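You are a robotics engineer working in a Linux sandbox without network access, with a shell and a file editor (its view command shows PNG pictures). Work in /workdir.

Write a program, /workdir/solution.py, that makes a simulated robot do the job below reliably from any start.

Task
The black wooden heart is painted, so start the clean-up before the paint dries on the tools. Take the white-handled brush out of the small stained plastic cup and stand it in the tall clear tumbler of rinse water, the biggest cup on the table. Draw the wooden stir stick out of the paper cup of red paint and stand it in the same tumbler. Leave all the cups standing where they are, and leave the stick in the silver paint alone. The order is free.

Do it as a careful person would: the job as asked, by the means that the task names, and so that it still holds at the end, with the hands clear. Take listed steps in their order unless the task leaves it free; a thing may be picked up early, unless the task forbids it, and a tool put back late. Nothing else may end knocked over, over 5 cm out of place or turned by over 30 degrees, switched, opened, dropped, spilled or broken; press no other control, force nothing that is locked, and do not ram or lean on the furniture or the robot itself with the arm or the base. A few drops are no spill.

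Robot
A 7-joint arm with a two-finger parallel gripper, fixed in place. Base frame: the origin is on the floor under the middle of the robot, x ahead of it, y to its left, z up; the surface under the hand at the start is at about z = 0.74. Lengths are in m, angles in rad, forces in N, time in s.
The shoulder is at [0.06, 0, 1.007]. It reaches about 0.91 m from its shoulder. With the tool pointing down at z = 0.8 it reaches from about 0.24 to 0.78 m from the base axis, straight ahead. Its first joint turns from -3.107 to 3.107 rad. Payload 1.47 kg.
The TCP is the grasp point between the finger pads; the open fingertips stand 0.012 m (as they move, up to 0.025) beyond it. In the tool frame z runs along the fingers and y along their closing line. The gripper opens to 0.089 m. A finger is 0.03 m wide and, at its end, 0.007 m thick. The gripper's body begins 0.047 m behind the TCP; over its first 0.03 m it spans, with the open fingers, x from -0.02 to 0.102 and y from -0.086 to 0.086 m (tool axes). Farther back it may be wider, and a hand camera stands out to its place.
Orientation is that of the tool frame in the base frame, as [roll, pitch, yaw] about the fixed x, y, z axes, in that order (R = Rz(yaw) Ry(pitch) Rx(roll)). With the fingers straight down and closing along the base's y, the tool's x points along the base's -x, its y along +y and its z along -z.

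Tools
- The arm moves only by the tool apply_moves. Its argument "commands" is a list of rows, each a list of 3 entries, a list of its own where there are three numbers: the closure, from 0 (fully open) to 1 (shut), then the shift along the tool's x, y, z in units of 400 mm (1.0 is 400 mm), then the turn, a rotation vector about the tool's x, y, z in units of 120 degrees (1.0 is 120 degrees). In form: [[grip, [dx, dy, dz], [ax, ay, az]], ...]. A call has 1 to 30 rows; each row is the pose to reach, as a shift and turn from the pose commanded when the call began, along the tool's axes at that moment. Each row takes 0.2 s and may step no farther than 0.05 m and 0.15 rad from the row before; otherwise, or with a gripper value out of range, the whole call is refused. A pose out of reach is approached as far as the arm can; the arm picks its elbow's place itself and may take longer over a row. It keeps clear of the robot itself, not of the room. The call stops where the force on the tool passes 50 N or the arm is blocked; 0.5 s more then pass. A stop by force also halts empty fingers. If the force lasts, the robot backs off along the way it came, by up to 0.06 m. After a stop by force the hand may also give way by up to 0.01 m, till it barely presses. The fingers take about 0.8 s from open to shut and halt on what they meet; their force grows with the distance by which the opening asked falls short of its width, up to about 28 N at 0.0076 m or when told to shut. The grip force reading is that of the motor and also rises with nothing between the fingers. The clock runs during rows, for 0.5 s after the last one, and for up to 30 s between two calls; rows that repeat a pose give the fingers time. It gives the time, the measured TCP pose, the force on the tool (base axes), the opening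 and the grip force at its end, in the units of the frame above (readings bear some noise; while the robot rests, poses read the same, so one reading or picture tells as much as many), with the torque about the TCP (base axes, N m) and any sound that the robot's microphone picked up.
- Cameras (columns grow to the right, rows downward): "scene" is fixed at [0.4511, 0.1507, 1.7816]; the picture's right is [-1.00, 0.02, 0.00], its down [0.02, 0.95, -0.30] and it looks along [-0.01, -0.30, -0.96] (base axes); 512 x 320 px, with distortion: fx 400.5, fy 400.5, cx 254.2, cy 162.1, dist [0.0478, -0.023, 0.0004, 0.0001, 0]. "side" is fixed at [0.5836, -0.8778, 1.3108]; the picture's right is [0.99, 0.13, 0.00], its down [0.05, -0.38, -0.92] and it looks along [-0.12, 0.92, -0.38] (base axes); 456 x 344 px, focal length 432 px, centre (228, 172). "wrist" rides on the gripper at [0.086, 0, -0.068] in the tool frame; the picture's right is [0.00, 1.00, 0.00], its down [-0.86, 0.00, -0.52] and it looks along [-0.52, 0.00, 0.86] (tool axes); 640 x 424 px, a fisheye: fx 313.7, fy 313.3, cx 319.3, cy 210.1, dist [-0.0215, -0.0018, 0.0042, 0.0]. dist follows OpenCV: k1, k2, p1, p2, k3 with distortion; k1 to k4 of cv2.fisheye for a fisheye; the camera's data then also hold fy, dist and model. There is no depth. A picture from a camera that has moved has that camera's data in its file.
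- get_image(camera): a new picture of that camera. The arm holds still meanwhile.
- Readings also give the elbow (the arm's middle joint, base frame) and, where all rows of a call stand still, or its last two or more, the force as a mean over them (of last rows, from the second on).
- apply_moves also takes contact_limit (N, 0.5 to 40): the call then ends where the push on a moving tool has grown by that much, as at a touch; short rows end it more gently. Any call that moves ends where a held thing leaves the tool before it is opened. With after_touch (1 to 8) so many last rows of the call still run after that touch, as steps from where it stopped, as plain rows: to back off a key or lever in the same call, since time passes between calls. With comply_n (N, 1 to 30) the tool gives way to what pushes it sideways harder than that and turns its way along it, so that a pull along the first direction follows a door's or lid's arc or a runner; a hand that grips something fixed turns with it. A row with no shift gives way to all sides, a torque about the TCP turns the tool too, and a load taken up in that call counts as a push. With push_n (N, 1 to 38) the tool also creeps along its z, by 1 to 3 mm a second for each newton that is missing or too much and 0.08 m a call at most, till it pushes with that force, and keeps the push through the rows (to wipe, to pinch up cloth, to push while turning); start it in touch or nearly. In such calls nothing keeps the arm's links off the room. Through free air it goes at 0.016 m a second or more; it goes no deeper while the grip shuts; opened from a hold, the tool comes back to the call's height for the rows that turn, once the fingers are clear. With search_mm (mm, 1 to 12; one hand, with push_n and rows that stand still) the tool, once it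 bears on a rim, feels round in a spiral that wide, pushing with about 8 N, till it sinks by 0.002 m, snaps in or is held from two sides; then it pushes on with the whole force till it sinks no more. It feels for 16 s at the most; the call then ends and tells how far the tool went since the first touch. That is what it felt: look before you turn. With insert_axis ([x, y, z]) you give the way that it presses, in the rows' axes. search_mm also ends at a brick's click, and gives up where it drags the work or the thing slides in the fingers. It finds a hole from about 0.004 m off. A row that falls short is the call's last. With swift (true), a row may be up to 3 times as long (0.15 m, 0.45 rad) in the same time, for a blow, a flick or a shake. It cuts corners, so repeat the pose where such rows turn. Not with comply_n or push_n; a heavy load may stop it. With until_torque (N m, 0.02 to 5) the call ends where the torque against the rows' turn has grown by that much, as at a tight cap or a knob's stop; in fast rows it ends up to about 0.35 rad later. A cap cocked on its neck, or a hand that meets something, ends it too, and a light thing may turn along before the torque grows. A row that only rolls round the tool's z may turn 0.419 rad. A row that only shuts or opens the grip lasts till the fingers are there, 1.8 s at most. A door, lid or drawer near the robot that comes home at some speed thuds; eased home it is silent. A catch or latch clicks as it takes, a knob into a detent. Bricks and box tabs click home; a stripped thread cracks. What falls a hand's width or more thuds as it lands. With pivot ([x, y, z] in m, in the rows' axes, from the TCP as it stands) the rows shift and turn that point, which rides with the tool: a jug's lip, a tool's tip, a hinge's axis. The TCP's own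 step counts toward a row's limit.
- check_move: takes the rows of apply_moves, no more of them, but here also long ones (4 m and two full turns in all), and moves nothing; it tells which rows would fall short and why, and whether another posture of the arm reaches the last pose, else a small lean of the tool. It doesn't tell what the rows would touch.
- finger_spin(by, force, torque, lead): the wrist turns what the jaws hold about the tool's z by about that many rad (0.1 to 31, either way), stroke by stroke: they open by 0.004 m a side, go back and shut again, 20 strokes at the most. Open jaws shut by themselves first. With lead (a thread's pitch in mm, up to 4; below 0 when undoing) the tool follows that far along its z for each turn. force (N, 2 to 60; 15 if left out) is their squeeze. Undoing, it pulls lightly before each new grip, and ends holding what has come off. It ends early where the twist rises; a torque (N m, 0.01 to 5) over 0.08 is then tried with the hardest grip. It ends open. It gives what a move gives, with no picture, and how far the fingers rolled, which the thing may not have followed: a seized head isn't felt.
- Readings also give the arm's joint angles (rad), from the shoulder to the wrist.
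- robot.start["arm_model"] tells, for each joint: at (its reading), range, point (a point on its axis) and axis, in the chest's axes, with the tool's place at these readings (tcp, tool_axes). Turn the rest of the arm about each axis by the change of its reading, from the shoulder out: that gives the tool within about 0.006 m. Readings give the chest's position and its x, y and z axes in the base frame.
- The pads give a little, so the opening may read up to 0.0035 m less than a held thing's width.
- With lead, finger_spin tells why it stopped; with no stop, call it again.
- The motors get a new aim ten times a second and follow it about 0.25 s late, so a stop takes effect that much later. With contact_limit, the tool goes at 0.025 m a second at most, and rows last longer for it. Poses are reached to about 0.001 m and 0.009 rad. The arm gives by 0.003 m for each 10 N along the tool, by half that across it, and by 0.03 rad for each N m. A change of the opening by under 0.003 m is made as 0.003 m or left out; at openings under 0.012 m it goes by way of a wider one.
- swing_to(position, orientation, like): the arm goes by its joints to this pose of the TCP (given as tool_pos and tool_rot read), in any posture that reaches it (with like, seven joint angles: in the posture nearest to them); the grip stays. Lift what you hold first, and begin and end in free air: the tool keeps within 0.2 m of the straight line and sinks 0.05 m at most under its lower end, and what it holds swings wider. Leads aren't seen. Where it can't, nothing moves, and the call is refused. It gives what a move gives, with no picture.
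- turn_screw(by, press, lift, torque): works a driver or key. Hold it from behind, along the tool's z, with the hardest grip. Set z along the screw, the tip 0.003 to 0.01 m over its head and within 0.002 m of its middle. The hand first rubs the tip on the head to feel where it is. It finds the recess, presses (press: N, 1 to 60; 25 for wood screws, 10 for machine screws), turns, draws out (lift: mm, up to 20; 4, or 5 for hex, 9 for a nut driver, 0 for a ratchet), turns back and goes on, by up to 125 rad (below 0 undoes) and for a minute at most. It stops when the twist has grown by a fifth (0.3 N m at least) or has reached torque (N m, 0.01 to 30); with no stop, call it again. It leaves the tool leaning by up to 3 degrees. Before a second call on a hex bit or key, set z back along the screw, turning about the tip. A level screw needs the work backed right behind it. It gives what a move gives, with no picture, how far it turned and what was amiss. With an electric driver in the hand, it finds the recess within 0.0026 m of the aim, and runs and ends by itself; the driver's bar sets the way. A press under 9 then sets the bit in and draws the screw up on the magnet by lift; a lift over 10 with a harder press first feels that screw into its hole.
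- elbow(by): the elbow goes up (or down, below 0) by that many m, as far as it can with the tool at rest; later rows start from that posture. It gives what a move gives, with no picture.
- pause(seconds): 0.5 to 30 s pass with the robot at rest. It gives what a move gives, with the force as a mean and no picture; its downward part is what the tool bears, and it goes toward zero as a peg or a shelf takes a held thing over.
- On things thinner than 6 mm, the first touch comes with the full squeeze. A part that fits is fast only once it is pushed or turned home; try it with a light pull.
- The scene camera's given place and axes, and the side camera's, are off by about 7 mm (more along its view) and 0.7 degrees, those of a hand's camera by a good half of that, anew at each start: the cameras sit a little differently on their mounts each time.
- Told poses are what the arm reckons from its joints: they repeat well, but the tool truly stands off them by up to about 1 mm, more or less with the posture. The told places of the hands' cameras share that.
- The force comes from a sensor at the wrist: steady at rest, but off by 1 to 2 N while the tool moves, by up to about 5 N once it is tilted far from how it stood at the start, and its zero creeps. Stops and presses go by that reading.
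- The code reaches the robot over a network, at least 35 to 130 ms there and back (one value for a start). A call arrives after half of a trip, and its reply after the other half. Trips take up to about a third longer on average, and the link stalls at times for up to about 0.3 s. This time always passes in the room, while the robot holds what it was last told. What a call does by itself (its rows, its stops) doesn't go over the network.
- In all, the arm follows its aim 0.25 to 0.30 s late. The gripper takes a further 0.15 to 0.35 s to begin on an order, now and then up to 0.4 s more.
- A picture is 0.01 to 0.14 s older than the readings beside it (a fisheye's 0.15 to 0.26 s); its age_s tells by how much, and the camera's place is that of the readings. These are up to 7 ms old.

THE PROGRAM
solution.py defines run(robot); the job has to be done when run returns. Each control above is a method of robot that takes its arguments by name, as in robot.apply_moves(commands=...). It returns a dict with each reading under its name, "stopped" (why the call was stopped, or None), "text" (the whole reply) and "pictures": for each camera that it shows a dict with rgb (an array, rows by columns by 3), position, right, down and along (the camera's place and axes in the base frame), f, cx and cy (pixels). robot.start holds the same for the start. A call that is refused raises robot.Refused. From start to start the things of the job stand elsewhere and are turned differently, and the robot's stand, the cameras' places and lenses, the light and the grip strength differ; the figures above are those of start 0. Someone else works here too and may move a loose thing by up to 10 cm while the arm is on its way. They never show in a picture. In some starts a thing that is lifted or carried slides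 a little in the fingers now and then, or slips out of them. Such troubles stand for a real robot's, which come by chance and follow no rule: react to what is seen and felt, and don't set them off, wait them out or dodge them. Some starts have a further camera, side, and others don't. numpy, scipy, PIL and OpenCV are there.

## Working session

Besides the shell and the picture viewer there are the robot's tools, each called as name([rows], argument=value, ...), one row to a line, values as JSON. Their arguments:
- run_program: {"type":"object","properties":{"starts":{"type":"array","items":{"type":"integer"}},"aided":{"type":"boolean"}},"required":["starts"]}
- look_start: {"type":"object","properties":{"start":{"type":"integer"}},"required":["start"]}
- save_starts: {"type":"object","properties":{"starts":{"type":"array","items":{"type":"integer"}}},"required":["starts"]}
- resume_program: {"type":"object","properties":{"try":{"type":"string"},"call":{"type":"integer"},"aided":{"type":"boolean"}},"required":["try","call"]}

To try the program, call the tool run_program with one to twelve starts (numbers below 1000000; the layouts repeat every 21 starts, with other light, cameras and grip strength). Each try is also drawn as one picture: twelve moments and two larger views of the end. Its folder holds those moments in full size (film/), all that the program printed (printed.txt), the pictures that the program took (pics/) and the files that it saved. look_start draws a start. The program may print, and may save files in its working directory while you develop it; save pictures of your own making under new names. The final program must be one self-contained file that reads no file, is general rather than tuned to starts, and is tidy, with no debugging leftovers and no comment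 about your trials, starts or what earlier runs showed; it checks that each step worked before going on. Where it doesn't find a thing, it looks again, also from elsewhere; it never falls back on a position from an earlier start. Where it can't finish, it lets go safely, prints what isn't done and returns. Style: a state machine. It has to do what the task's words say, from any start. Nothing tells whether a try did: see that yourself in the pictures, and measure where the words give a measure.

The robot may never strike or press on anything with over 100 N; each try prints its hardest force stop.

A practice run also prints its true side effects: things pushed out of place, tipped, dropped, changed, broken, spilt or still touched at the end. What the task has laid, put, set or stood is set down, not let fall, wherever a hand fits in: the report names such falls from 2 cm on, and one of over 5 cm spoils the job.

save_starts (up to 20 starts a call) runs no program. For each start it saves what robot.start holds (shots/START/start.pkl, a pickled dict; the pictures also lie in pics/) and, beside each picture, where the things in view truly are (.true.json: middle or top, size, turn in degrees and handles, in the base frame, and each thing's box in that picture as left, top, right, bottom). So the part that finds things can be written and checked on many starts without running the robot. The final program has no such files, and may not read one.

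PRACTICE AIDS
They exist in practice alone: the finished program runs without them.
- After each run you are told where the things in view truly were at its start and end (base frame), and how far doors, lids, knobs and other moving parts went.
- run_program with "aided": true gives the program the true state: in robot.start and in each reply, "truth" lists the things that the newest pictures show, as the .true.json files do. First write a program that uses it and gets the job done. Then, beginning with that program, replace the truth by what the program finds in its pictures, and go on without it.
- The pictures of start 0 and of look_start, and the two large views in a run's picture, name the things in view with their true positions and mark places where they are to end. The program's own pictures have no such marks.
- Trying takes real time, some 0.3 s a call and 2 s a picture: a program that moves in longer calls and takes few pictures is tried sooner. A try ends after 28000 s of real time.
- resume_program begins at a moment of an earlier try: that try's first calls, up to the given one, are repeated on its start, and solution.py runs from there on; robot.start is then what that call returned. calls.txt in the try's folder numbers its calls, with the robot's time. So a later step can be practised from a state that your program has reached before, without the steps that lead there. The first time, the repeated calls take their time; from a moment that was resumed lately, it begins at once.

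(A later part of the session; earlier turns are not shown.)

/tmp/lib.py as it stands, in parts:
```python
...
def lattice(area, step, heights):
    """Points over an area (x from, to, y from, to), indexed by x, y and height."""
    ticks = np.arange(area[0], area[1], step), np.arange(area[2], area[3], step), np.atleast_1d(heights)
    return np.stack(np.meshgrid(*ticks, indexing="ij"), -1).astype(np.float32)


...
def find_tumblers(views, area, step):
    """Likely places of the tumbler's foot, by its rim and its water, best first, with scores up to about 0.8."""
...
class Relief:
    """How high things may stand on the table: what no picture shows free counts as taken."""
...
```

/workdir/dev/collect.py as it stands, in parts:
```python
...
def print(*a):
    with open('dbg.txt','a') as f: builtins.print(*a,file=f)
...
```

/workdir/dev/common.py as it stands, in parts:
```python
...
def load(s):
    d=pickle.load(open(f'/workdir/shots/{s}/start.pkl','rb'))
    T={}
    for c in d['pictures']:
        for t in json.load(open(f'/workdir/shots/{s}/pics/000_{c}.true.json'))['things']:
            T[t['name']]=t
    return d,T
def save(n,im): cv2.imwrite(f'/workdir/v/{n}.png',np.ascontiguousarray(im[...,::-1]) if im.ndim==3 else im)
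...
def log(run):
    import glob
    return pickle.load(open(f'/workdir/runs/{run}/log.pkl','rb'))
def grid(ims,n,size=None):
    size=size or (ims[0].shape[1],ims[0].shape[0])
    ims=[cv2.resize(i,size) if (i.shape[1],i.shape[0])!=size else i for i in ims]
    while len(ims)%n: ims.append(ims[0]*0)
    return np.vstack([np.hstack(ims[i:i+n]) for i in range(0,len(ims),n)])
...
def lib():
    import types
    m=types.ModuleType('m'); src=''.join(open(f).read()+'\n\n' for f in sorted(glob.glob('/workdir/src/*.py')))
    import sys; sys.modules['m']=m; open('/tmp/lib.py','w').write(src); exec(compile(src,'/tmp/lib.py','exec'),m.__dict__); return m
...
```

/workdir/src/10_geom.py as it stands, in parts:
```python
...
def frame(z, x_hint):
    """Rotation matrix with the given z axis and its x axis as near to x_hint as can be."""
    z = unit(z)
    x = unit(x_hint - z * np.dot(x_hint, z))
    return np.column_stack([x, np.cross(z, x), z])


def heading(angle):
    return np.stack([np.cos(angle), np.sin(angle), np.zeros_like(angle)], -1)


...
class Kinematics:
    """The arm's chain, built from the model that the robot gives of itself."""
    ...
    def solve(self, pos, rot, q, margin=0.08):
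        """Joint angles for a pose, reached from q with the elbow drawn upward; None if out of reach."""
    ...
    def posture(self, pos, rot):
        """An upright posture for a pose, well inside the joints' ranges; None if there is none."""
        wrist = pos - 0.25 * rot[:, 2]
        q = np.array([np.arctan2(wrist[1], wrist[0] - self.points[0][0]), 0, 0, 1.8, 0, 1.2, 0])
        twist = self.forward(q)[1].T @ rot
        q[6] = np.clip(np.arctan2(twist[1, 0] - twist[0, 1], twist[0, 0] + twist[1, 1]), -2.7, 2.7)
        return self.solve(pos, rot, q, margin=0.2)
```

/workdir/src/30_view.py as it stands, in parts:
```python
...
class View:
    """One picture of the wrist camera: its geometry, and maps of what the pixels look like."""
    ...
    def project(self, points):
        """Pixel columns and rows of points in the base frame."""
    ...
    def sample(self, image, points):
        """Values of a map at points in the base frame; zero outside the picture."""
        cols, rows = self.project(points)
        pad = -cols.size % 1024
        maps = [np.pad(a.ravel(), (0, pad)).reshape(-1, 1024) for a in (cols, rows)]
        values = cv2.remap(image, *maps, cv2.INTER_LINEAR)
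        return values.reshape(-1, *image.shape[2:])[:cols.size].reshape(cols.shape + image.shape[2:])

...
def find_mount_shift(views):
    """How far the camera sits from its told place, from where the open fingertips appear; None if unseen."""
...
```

```bash
cd /workdir && cut -c1-330 runs/007_start2/dbg.txt | awk 'NR<=100' | grep -v "swing" | head -80; echo; grep -v swing runs/007_start4/dbg.txt | cut -c1-330 | sed -n 18,40p
```

```text
== survey stir stick 0.0
    #1 apply 1.0 [0.2737, -0.3343, 1.1493] [-1.0, -0.2, -0.0, 1.8, -0.0, 1.6, 2.1] 0.0888 [-0.1, 0.0, 0.2]  
   find_mount_shift 0.1s [-0.0002  0.0004 -0.0024]
   find_tumblers 1.3s ([0.53, 0.29, 0.25], array([ 0.296, -0.138,  0.74 ]), array([0.002, 0.001]))
   find_rods 2.0s [0.61, 0.6, 0.43, 0.23]
   find_rod 2.0s ('stir stick', '0.61 mid [ 0.628 -0.153  0.787] ax [-0.32 -0.51  0.8 ] err [ 0.0008  0.0005 -0.0037]')
   find_rods 1.8s [0.59, 0.58, 0.45, 0.43]
   find_rod 1.8s ('brush', '0.59 mid [ 0.872 -0.068  0.813] ax [0.01 0.48 0.88] err [-0.0005 -0.0014 -0.0008]')
== locate stir stick 10.6
   find_rods 0.3s [0.77, 0.71, 0.7, 0.44]
   find_rod 0.3s ('stir stick', '0.77 mid [ 0.627 -0.153  0.79 ] ax [-0.25 -0.53  0.81] err [-0.0001  0.0015 -0.0009]')
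== approach stir stick 20.1
    #16 apply 25.3 [0.6092, -0.191, 1.0101] [-0.5, 0.4, 0.0, 1.5, 0.4, 1.3, -1.7] 0.0357 [0.1, -0.3, -0.1]  
    #17 apply 26.8 [0.6079, -0.1919, 0.8701] [-0.5, 0.5, 0.1, 1.7, 0.4, 1.0, -1.8] 0.0357 [-0.3, -0.2, -0.4]  
   find_shift 0.0s (array([ 0.001, -0.001,  0.   ], dtype=float32), np.float64(0.49692406654357907))
   pick z [ 0.1499  0.326  -0.9334] x [0.3898 0.8481 0.3588] slant 15.0
== grasp stir stick 26.8
    #19 apply 27.8 [0.6112, -0.191, 0.8716] [-0.5, 0.5, 0.1, 1.7, 0.4, 1.0, -1.8] 0.0357 [-0.2, 0.0, -0.1]  
    #20 apply 29.4 [0.6176, -0.1767, 0.8233] [-0.4, 0.6, 0.0, 1.7, 0.5, 0.9, -1.9] 0.0357 [0.2, -0.2, 0.0]  
    #21 apply 30.9 [0.6175, -0.1762, 0.8242] [-0.4, 0.6, 0.0, 1.7, 0.5, 0.9, -1.9] 0.0096 [0.1, 0.1, 0.3]  
== draw stir stick 30.9
    #22 apply 33.0 [0.6094, -0.1943, 0.8956] [-0.5, 0.5, 0.0, 1.7, 0.4, 1.1, -1.8] 0.0096 [-0.1, 0.3, 0.0]  
    #23 apply 34.6 [0.609, -0.1942, 1.029] [-0.5, 0.4, 0.0, 1.4, 0.4, 1.4, -1.7] 0.0096 [0.2, 0.2, 0.0]  
== carry stir stick 34.6
    #25 apply 38.5 [0.3799, -0.1381, 1.0281] [-0.4, -0.3, 0.1, 2.2, -0.1, 1.4, -0.4] 0.0096 [0.2, -0.3, -0.1]  
   inhand middle true [ 0.0104 -0.0005  0.04  ] est [ 0.0115 -0.0001  0.041 ]
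   find_tumblers 0.1s ([0.55, 0.17, 0.15], array([ 0.292, -0.138,  0.74 ]), array([-0.002,  0.001]))
   place z [-0.1565 -0.0028 -0.9877] x [ 0.9877 -0.0007 -0.1565] axis [-0.1045  0.      0.9945] foot [0.0047 0.     0.004 ]
== lower stir stick 38.5
    #27 apply 40.6 [0.2856, -0.137, 0.9686] [-0.4, -0.6, -0.0, 2.6, -0.1, 1.3, -0.4] 0.0096 [0.1, -0.1, 0.0]  
   inhand middle true [0.0097 0.0002 0.0396] est [ 0.0115 -0.0001  0.041 ]
    #29 apply 45.6 [0.2855, -0.1387, 0.8623] [-0.4, -0.5, -0.0, 2.8, -0.1, 1.0, -0.4] 0.0096 [0.2, 0.0, 0.1]  
    #30 apply 48.8 [0.2864, -0.1383, 0.8422] [-0.4, -0.4, -0.1, 2.8, -0.1, 0.9, -0.4] 0.0096 [0.3, 0.2, 0.4] stopped in row 13: the force on the tool changed by as much as was asked; the commanded pose now lies on the r 
   inhand middle true [ 0.0102 -0.0004  0.0401] est [ 0.0115 -0.0001  0.041 ]
== release stir stick 48.8
    #32 apply 50.3 [0.2861, -0.1381, 0.8421] [-0.4, -0.4, -0.1, 2.8, -0.1, 0.9, -0.4] 0.0216 [0.3, 0.3, -0.2]  
    #33 apply 51.8 [0.2855, -0.1378, 0.9015] [-0.4, -0.5, -0.0, 2.7, -0.1, 1.1, -0.4] 0.0216 [0.3, -0.2, -0.2]  
== confirm stir stick 51.8
    #34 apply 53.2 [0.2848, -0.1381, 1.0108] [-0.4, -0.6, -0.0, 2.4, -0.1, 1.5, -0.4] 0.0216 [0.2, 0.1, 0.0]  
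== survey stir stick 54.9
    #43 apply 56.7 [0.3275, -0.1253, 1.0327] [-0.4, -0.9, -0.0, 2.6, -0.1, 1.1, -0.0] 0.0888 [0.4, 0.0, -0.1]  
   find_tumblers 1.1s ([0.5, 0.29, 0.24], array([ 0.296, -0.138,  0.74 ]), array([0.002, 0.001]))
   find_rods 1.7s [0.39, 0.3, 0.3, 0.25]
   find_rod 1.7s ('stir stick', None)
   find_rods 1.5s [0.54, 0.52, 0.45, 0.43]
   find_rod 1.5s ('brush', '0.54 mid [ 0.872 -0.069  0.813] ax [0.01 0.48 0.88] err [ 0.0002 -0.0022 -0.0008]')
   find_tumblers 1.8s ([0.57, 0.27, 0.26], array([ 0.296, -0.138,  0.74 ]), array([0.002, 0.001]))
   find_rods 2.6s [0.39, 0.3, 0.3, 0.3]
   find_rod 2.6s ('stir stick', None)
   find_rods 2.4s [0.59, 0.45, 0.4, 0.3]
   find_rod 2.4s ('brush', '0.59 mid [ 0.873 -0.069  0.813] ax [0.01 0.48 0.88] err [ 0.0006 -0.0017 -0.0005]')
   find_tumblers 2.5s ([0.56, 0.21, 0.21], array([ 0.296, -0.138,  0.74 ]), array([0.002, 0.001]))
   find_rods 3.3s [0.3, 0.3, 0.3, 0.3]
   find_rod 3.3s ('stir stick', None)
   find_rods 3.3s [0.46, 0.31, 0.3, 0.29]
   find_rod 3.3s ('brush', '0.46 mid [ 0.872 -0.069  0.814] ax [0.02 0.48 0.88] err [-0.0001 -0.0024 -0.0003]')
== choose brush 88.3
== locate brush 88.3
   find_rods 0.3s [0.33, 0.3, 0.29, 0.28]
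   find_rod 0.3s ('brush', '0.74 mid [ 0.873 -0.068  0.814] ax [0.   0.47 0.88] err [ 0.0008 -0.0007 -0.0004]')
== approach brush 101.4
   pick z [ 0.1499  0.326  -0.9334] x [0.3898 0.8481 0.3588] slant 
== choose  101.4

    #19 apply 27.9 [0.5643, -0.1793, 0.8741] [-0.4, 0.3, 0.1, 1.9, 0.2, 0.9, -1.6] 0.0363 [-0.3, -0.1, 0.3]  
    #20 apply 29.5 [0.5676, -0.1739, 0.8249] [-0.4, 0.4, 0.0, 2.0, 0.2, 0.8, -1.6] 0.0363 [-0.1, -0.2, 0.0]  
    #21 apply 31.3 [0.5666, -0.1742, 0.8248] [-0.4, 0.4, 0.0, 2.0, 0.2, 0.8, -1.6] 0.0096 [-0.2, -0.4, 0.1]  
== draw stir stick 31.3
    #22 apply 33.3 [0.5578, -0.1936, 0.8962] [-0.4, 0.3, 0.0, 1.9, 0.2, 1.0, -1.6] 0.0096 [-0.3, -0.1, -0.3]  
    #23 apply 35.0 [0.557, -0.1926, 1.0295] [-0.4, 0.2, -0.0, 1.7, 0.1, 1.3, -1.6] 0.0096 [-0.3, 0.1, 0.0]  
== carry stir stick 35.0
== put_back brush 35.0
    #25 apply 43.5 [0.5577, -0.193, 0.9123] [-0.4, 0.3, -0.0, 1.9, 0.2, 1.0, -1.6] 0.0096 [-0.3, -0.3, -0.2]  
    #26 apply 48.8 [0.5667, -0.1734, 0.8248] [-0.4, 0.4, 0.0, 2.0, 0.2, 0.8, -1.6] 0.0096 [-0.2, -0.4, 0.7]  
    #27 apply 50.2 [0.5667, -0.1734, 0.8248] [-0.4, 0.4, 0.0, 2.0, 0.2, 0.8, -1.6] 0.0353 [-0.2, -0.1, -0.3]  
    #28 apply 51.4 [0.5636, -0.1798, 0.8743] [-0.4, 0.3, 0.0, 1.9, 0.2, 0.9, -1.6] 0.0353 [-0.2, 0.0, -0.1]  
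== choose brush 51.4
== locate brush 51.4
    #29 apply 53.0 [0.5636, -0.1799, 1.0096] [-0.4, 0.2, 0.0, 1.7, 0.1, 1.2, -1.5] 0.0353 [-0.2, -0.1, -0.2]  
   find_rods 0.3s [0.4, 0.31, 0.27, 0.27]
   find_rod 0.3s ('brush', '0.76 mid [ 0.823 -0.068  0.813] ax [0.01 0.49 0.87] err [ 0.0006 -0.0013 -0.0007]')
== approach brush 56.8
    #36 apply 61.6 [0.7988, -0.0635, 1.0101] [-0.4, 0.7, 0.2, 1.2, 0.7, 1.0, -1.8] 0.0353 [-0.5, -1.0, 0.0]  
    #37 apply 63.6 [0.7996, -0.063, 0.9053] [-0.4, 0.8, 0.2, 1.3, 0.8, 0.8, -1.9] 0.0353 [-0.4, -1.2, 0.0]  
   find_shift 0.0s (array([-0.001, -0.001,  0.   ], dtype=float32), np.float64(0.39196519702672955))
   pick z [ 0.4798  0.5358 -0.6948] x [0.1842 0.7127 0.6769] slant 70.0
== grasp brush 63.6
```

```bash
cd /workdir && grep -n "REFUSED\|check:" runs/007_start*/dbg.txt | cut -c1-300 | head; sed -n '/== confirm/,/== survey/p' runs/007_start2/dbg.txt | cut -c1-200; cd dev; cat > f.py <<'EOF'
from common import *
m=lib()
ims=[]
for s in (2,4):
    L=log('007_start%d'%s); kin=m.Kinematics(load(s)[0])
    print([l['tag'][:4] for l in L])
    sh=L[-1]['shift']
    V=[m.View(l,*l['tool'],l['grip'],sh) for l in L]
    if s==4: V=V[:10]
    R=m.Relief(V)
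    im=cv2.applyColorMap(((R.tops-0.74)/0.2*255).astype(np.uint8)[::-1,::-1][:,80:260],cv2.COLORMAP_TURBO)[...,::-1]
    ims.append(cv2.resize(im,(640,424),interpolation=0))
    ims.append(L[7 if s==4 else 10]['rgb']); 
L=log('007_start2'); ims+= [L[8]['rgb'],L[9]['rgb']]
save('a',grid(ims,3,(512,340)))
EOF
python3 f.py
```

```text
runs/007_start2/dbg.txt:47:    REFUSED swing_to it found no way there; nothing moved
runs/007_start2/dbg.txt:48:    REFUSED swing_to it found no way there; nothing moved
runs/007_start2/dbg.txt:49:    REFUSED swing_to it found no way there; nothing moved
runs/007_start2/dbg.txt:50:    REFUSED swing_to it found no way there; nothing moved
runs/007_start2/dbg.txt:51:    REFUSED swing_to it found no way there; nothing moved
runs/007_start2/dbg.txt:52:    REFUSED swing_to it found no way there; nothing moved
runs/007_start4/dbg.txt:59:    check: would fall short: row 1, 2, 3 (row 1: the arm is stretched; short by 0.317 m and 2.164 rad; another posture of the arm reaches the last pose)
runs/007_start4/dbg.txt:60:    REFUSED swing_to it found no way there; nothing moved
runs/007_start4/dbg.txt:61:    check: would fall short: row 1, 2 (row 1: the arm is stretched; short by 0.317 m and 2.164 rad; another posture of the arm reaches the last pose)
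runs/007_start4/dbg.txt:62:    REFUSED swing_to it found no way there; nothing moved
== confirm stir stick 51.8
    #34 apply 53.2 [0.2848, -0.1381, 1.0108] [-0.4, -0.6, -0.0, 2.4, -0.1, 1.5, -0.4] 0.0216 [0.2, 0.1, 0.0]  
    REFUSED swing_to it found no way there; nothing moved
    REFUSED swing_to it found no way there; nothing moved
    REFUSED swing_to it found no way there; nothing moved
    REFUSED swing_to it found no way there; nothing moved
    REFUSED swing_to it found no way there; nothing moved
    REFUSED swing_to it found no way there; nothing moved
    #41 swing 54.9 [0.3276, -0.1253, 1.0327] [-0.4, -0.9, 0.0, 2.6, -0.1, 1.1, -0.0] 0.0216 [0.4, -0.3, 0.1]  
== survey stir stick 54.9
['surv', 'surv', 'surv', 'surv', 'loca', 'loca', 'appr', 'carr', 'lowe', 'lowe', 'conf', 'surv', 'surv', 'surv', 'surv', 'surv', 'surv', 'surv', 'surv', 'surv', 'surv', 'loca', 'loca']
['surv', 'surv', 'surv', 'surv', 'loca', 'loca', 'appr', 'loca', 'loca', 'appr']
```

View /workdir/v/a.png

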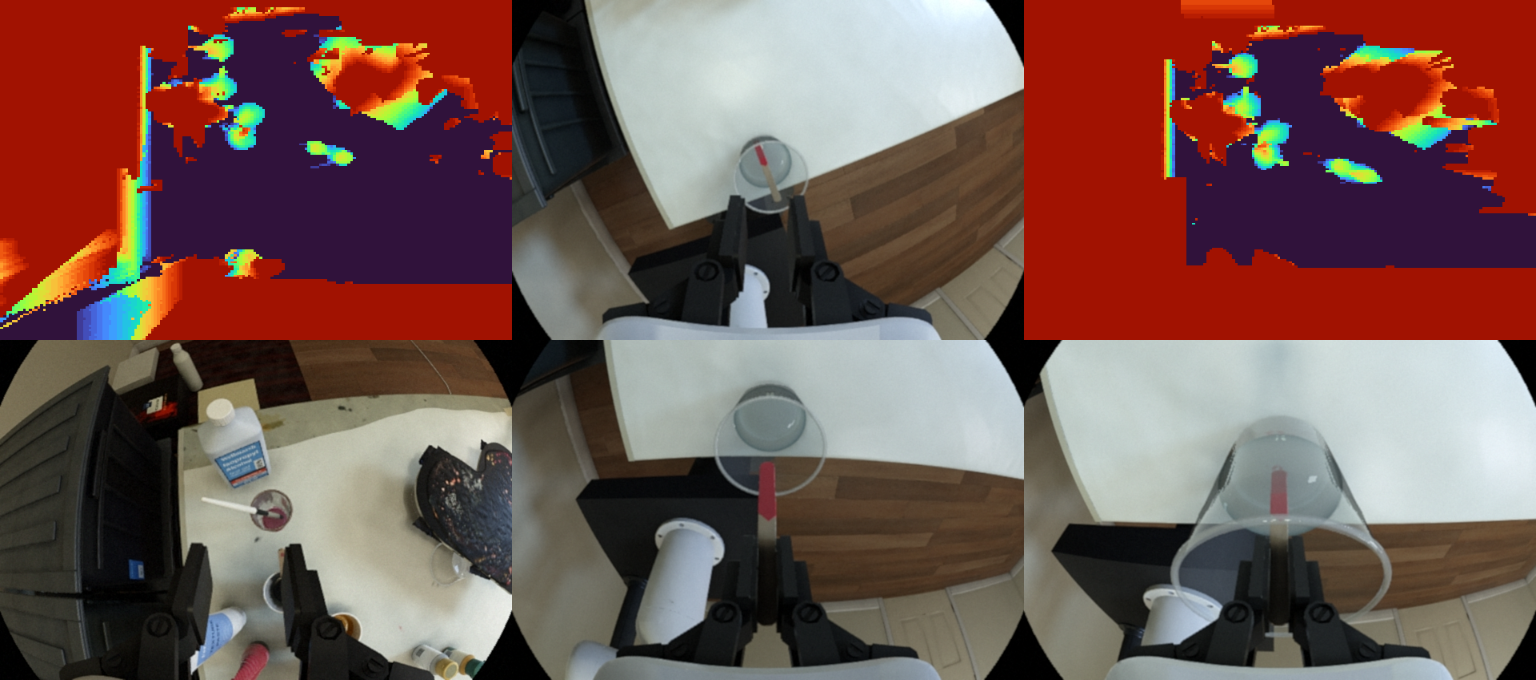

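```bash
cd /workdir && head -12 runs/007_start4/dbg.txt | cut -c1-200; cd dev; cat > f.py <<'EOF'
from common import *
m=lib()
L=log('007_start4')
sh=L[-1]['shift']
V=[m.View(l,*l['tool'],l['grip'],sh) for l in L[:4]]
c=m.find_tumblers(V,m.WORKSPACE,0.002); print(c)
ims=[]
for v in V:
    im=v.picture['rgb'].copy()
    for p,s in c:
        P=p+0.043*m.heading(np.linspace(0,6.28,20))+[0,0,0.11]
        for x,y in zip(*v.project(P)): cv2.circle(im,(int(x),int(y)),1,(255,0,255),-1)
    ims.append(im)
save('a',grid(ims,2))
EOF
python3 f.py
```

```text
== survey stir stick 0.0
    #1 apply 1.0 [0.4267, 0.2846, 1.0765] [0.7, -0.1, 0.0, 1.8, 0.0, 1.4, -2.5] 0.0888 [0.0, 0.0, -0.1]  
    #2 swing 4.6 [0.3924, 0.0002, 1.116] [-0.0, -0.8, 0.0, 2.4, 0.0, 1.2, -0.0] 0.0888 [0.1, -0.4, 0.0]  
    #4 swing 7.3 [0.6749, 0.118, 1.1101] [0.1, 0.1, 0.1, 1.6, -0.0, 0.9, 0.0] 0.0888 [0.0, -0.4, 0.0]  
    #6 swing 8.7 [0.6691, -0.1821, 1.1108] [-0.3, 0.2, -0.0, 1.6, 0.0, 0.9, -0.1] 0.0888 [-0.1, -0.6, -0.4]  
    #8 swing 10.2 [0.3981, -0.3366, 1.1126] [-0.8, -0.3, 0.0, 2.1, 0.1, 0.9, -0.1] 0.0888 [0.0, -0.2, 0.1]  
   find_mount_shift 0.1s [-0.0029  0.0045  0.0061]
   find_tumblers 1.3s ([0.37, 0.24, 0.2], array([ 0.236, -0.058,  0.74 ]), array([0.007, 0.005]))
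   find_rods 2.2s [0.71, 0.58, 0.57, 0.38]
   find_rod 2.2s ('stir stick', '0.71 mid [ 0.578 -0.153  0.787] ax [-0.28 -0.53  0.8 ] err [ 0.0007  0.0006 -0.0035]')
   find_rods 1.8s [0.51, 0.43, 0.37, 0.37]
   find_rod 1.8s ('brush', '0.51 mid [ 0.825 -0.067  0.808] ax [-0.01  0.47  0.88] err [ 0.003  -0.0003 -0.006 ]')
[(array([ 0.236, -0.058,  0.74 ]), 0.37087276577949524), (array([ 0.724, -0.088,  0.74 ]), 0.2420278787612915), (array([ 0.816, -0.088,  0.74 ]), 0.20088094472885132)]
```

View /workdir/v/a.png

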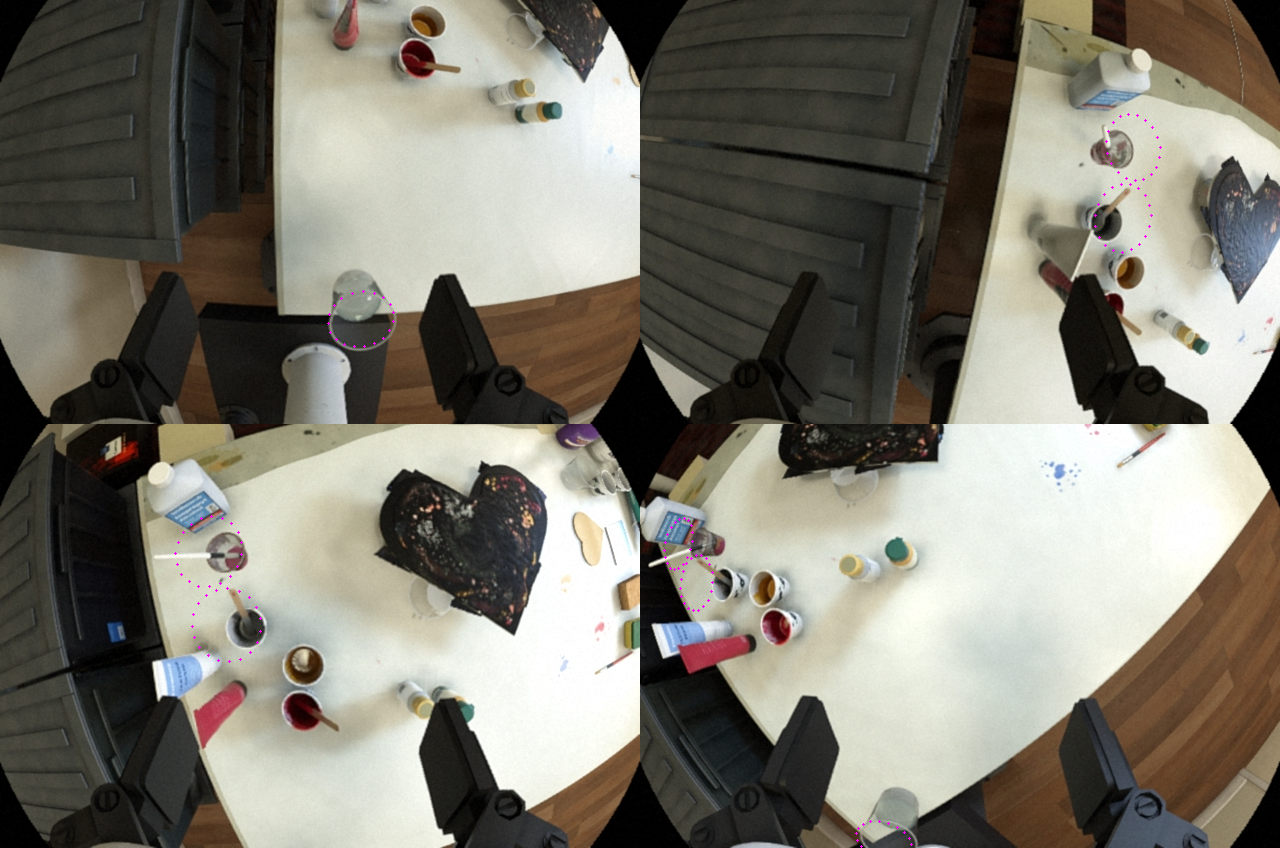

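```bash
cd /workdir/dev; cat > f.py <<'EOF'
from common import *
import time
m=lib()
kin=m.Kinematics(load(4)[0])
for x in (0.2,0.229,0.26):
  for tilt in (-0.2,0,0.2,0.4,0.6):
    rot=m.frame([-np.sin(tilt),0,-np.cos(tilt)],np.array([1.,0,0]))
    out=[]
    for z in (1.03,0.84):
        q=kin.posture(np.array([x,-0.06,z]),rot); out.append(None if q is None else q.round(2).tolist())
    q=kin.posture(np.array([x+0.1,-0.06,1.03]),rot)
    q=kin.solve(np.array([x,-0.06,1.03]),rot,q); 
    q=None if q is None else kin.solve(np.array([x,-0.06,0.84]),rot,q)
    print(x,tilt,out,None if q is None else q.round(2))
ims=[]
for run,n in (('007_start4',9),('006_start2',12),('006_start17',12)):
    L=log(run); V=[m.View(l,*l['tool'],l['grip']) for l in L[:n]]; sh=m.find_mount_shift(V[:4]); V=[m.View(l,*l['tool'],l['grip'],sh) for l in L[:n]]
    t0=time.time()
    H=np.arange(0.748,0.93,0.006); P=m.lattice((0.45,1.0,-0.45,0.2),0.005,H)
    taken=sum(v.sample(v.bare,P) for v in V)<0.99
    t1=np.where(taken,H+0.003,0.74).max(2)
    Q=P[taken]
    vals=np.array([v.sample(np.dstack([*v.colours,v.seen]),Q) for v in V])
    seen=vals[...,3]>0.9; C=vals[...,:3]*[0.6,1,1]
    D=np.abs(C[:,None]-C[None]).max(-1)
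    agree=((D<0.2)&seen[:,None]&seen[None]).sum(1).max(0)
    for frac in (0.6,0.8):
        t=taken.copy(); t[taken]=agree>=frac*seen.sum(0)-0.01
        t2=np.where(t,H+0.003,0.74).max(2)
        if frac==0.6: ims.append(t1)
        ims.append(t2)
    print(time.time()-t0)
save('a',grid([cv2.resize(cv2.applyColorMap(((t-0.74)/0.2*255).astype(np.uint8)[::-1,::-1],cv2.COLORMAP_TURBO)[...,::-1],None,fx=3,fy=3,interpolation=0) for t in ims],3))
EOF
python3 f.py
```

```text
0.2 -0.2 [[-0.57, -1.42, -0.01, 2.75, 0.1, 1.64, -0.55], None] None
0.2 0 [[-0.4, -1.21, 0.0, 2.66, 0.0, 1.69, -0.4], None] None
0.2 0.2 [[-0.31, -1.0, 0.01, 2.57, -0.06, 1.76, -0.32], None] None
0.2 0.4 [[-0.25, -0.81, 0.01, 2.49, -0.09, 1.85, -0.26], [-0.27, -0.63, 0.01, 2.95, -0.1, 1.2, -0.21]] [-0.21 -0.63 -0.06  2.95 -0.14  1.21 -0.17]
0.2 0.6 [[-0.21, -0.63, 0.01, 2.42, -0.12, 1.94, -0.21], [-0.23, -0.37, 0.01, 2.81, -0.13, 1.29, -0.15]] [-0.18 -0.37 -0.04  2.81 -0.14  1.29 -0.13]
0.229 -0.2 [[-0.45, -1.31, -0.01, 2.74, 0.08, 1.53, -0.45], None] None
0.229 0 [[-0.34, -1.1, 0.0, 2.63, 0.0, 1.61, -0.34], None] None
0.229 0.2 [[-0.27, -0.89, 0.0, 2.53, -0.05, 1.7, -0.27], None] [-0.23 -0.75 -0.06  3.02 -0.11  1.07 -0.21]
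0.229 0.4 [[-0.23, -0.7, 0.01, 2.43, -0.08, 1.8, -0.22], [-0.24, -0.49, 0.01, 2.87, -0.1, 1.15, -0.18]] [-0.19 -0.49 -0.05  2.87 -0.12  1.16 -0.16]
0.229 0.6 [[-0.19, -0.52, 0.01, 2.35, -0.11, 1.91, -0.19], [-0.21, -0.26, 0.01, 2.72, -0.12, 1.27, -0.13]] [-0.17 -0.26 -0.03  2.72 -0.12  1.27 -0.12]
0.26 -0.2 [[-0.37, -1.18, -0.0, 2.71, 0.07, 1.43, -0.37], None] None
0.26 0 [[-0.29, -0.98, 0.0, 2.59, 0.0, 1.53, -0.29], None] None
0.26 0.2 [[-0.24, -0.78, 0.0, 2.47, -0.04, 1.64, -0.24], [-0.25, -0.58, 0.01, 2.93, -0.05, 0.99, -0.21]] [-0.2  -0.58 -0.05  2.93 -0.09  0.99 -0.19]
0.26 0.4 [[-0.2, -0.59, 0.0, 2.36, -0.08, 1.76, -0.2], [-0.21, -0.36, 0.01, 2.77, -0.09, 1.12, -0.16]] [-0.17 -0.36 -0.04  2.77 -0.1   1.13 -0.14]
0.26 0.6 [[-0.17, -0.41, 0.01, 2.26, -0.1, 1.88, -0.17], [-0.19, -0.16, 0.0, 2.62, -0.11, 1.27, -0.12]] [-0.16 -0.16 -0.03  2.62 -0.11  1.27 -0.12]
1.4600520133972168
1.630964756011963
1.8474955558776855
```

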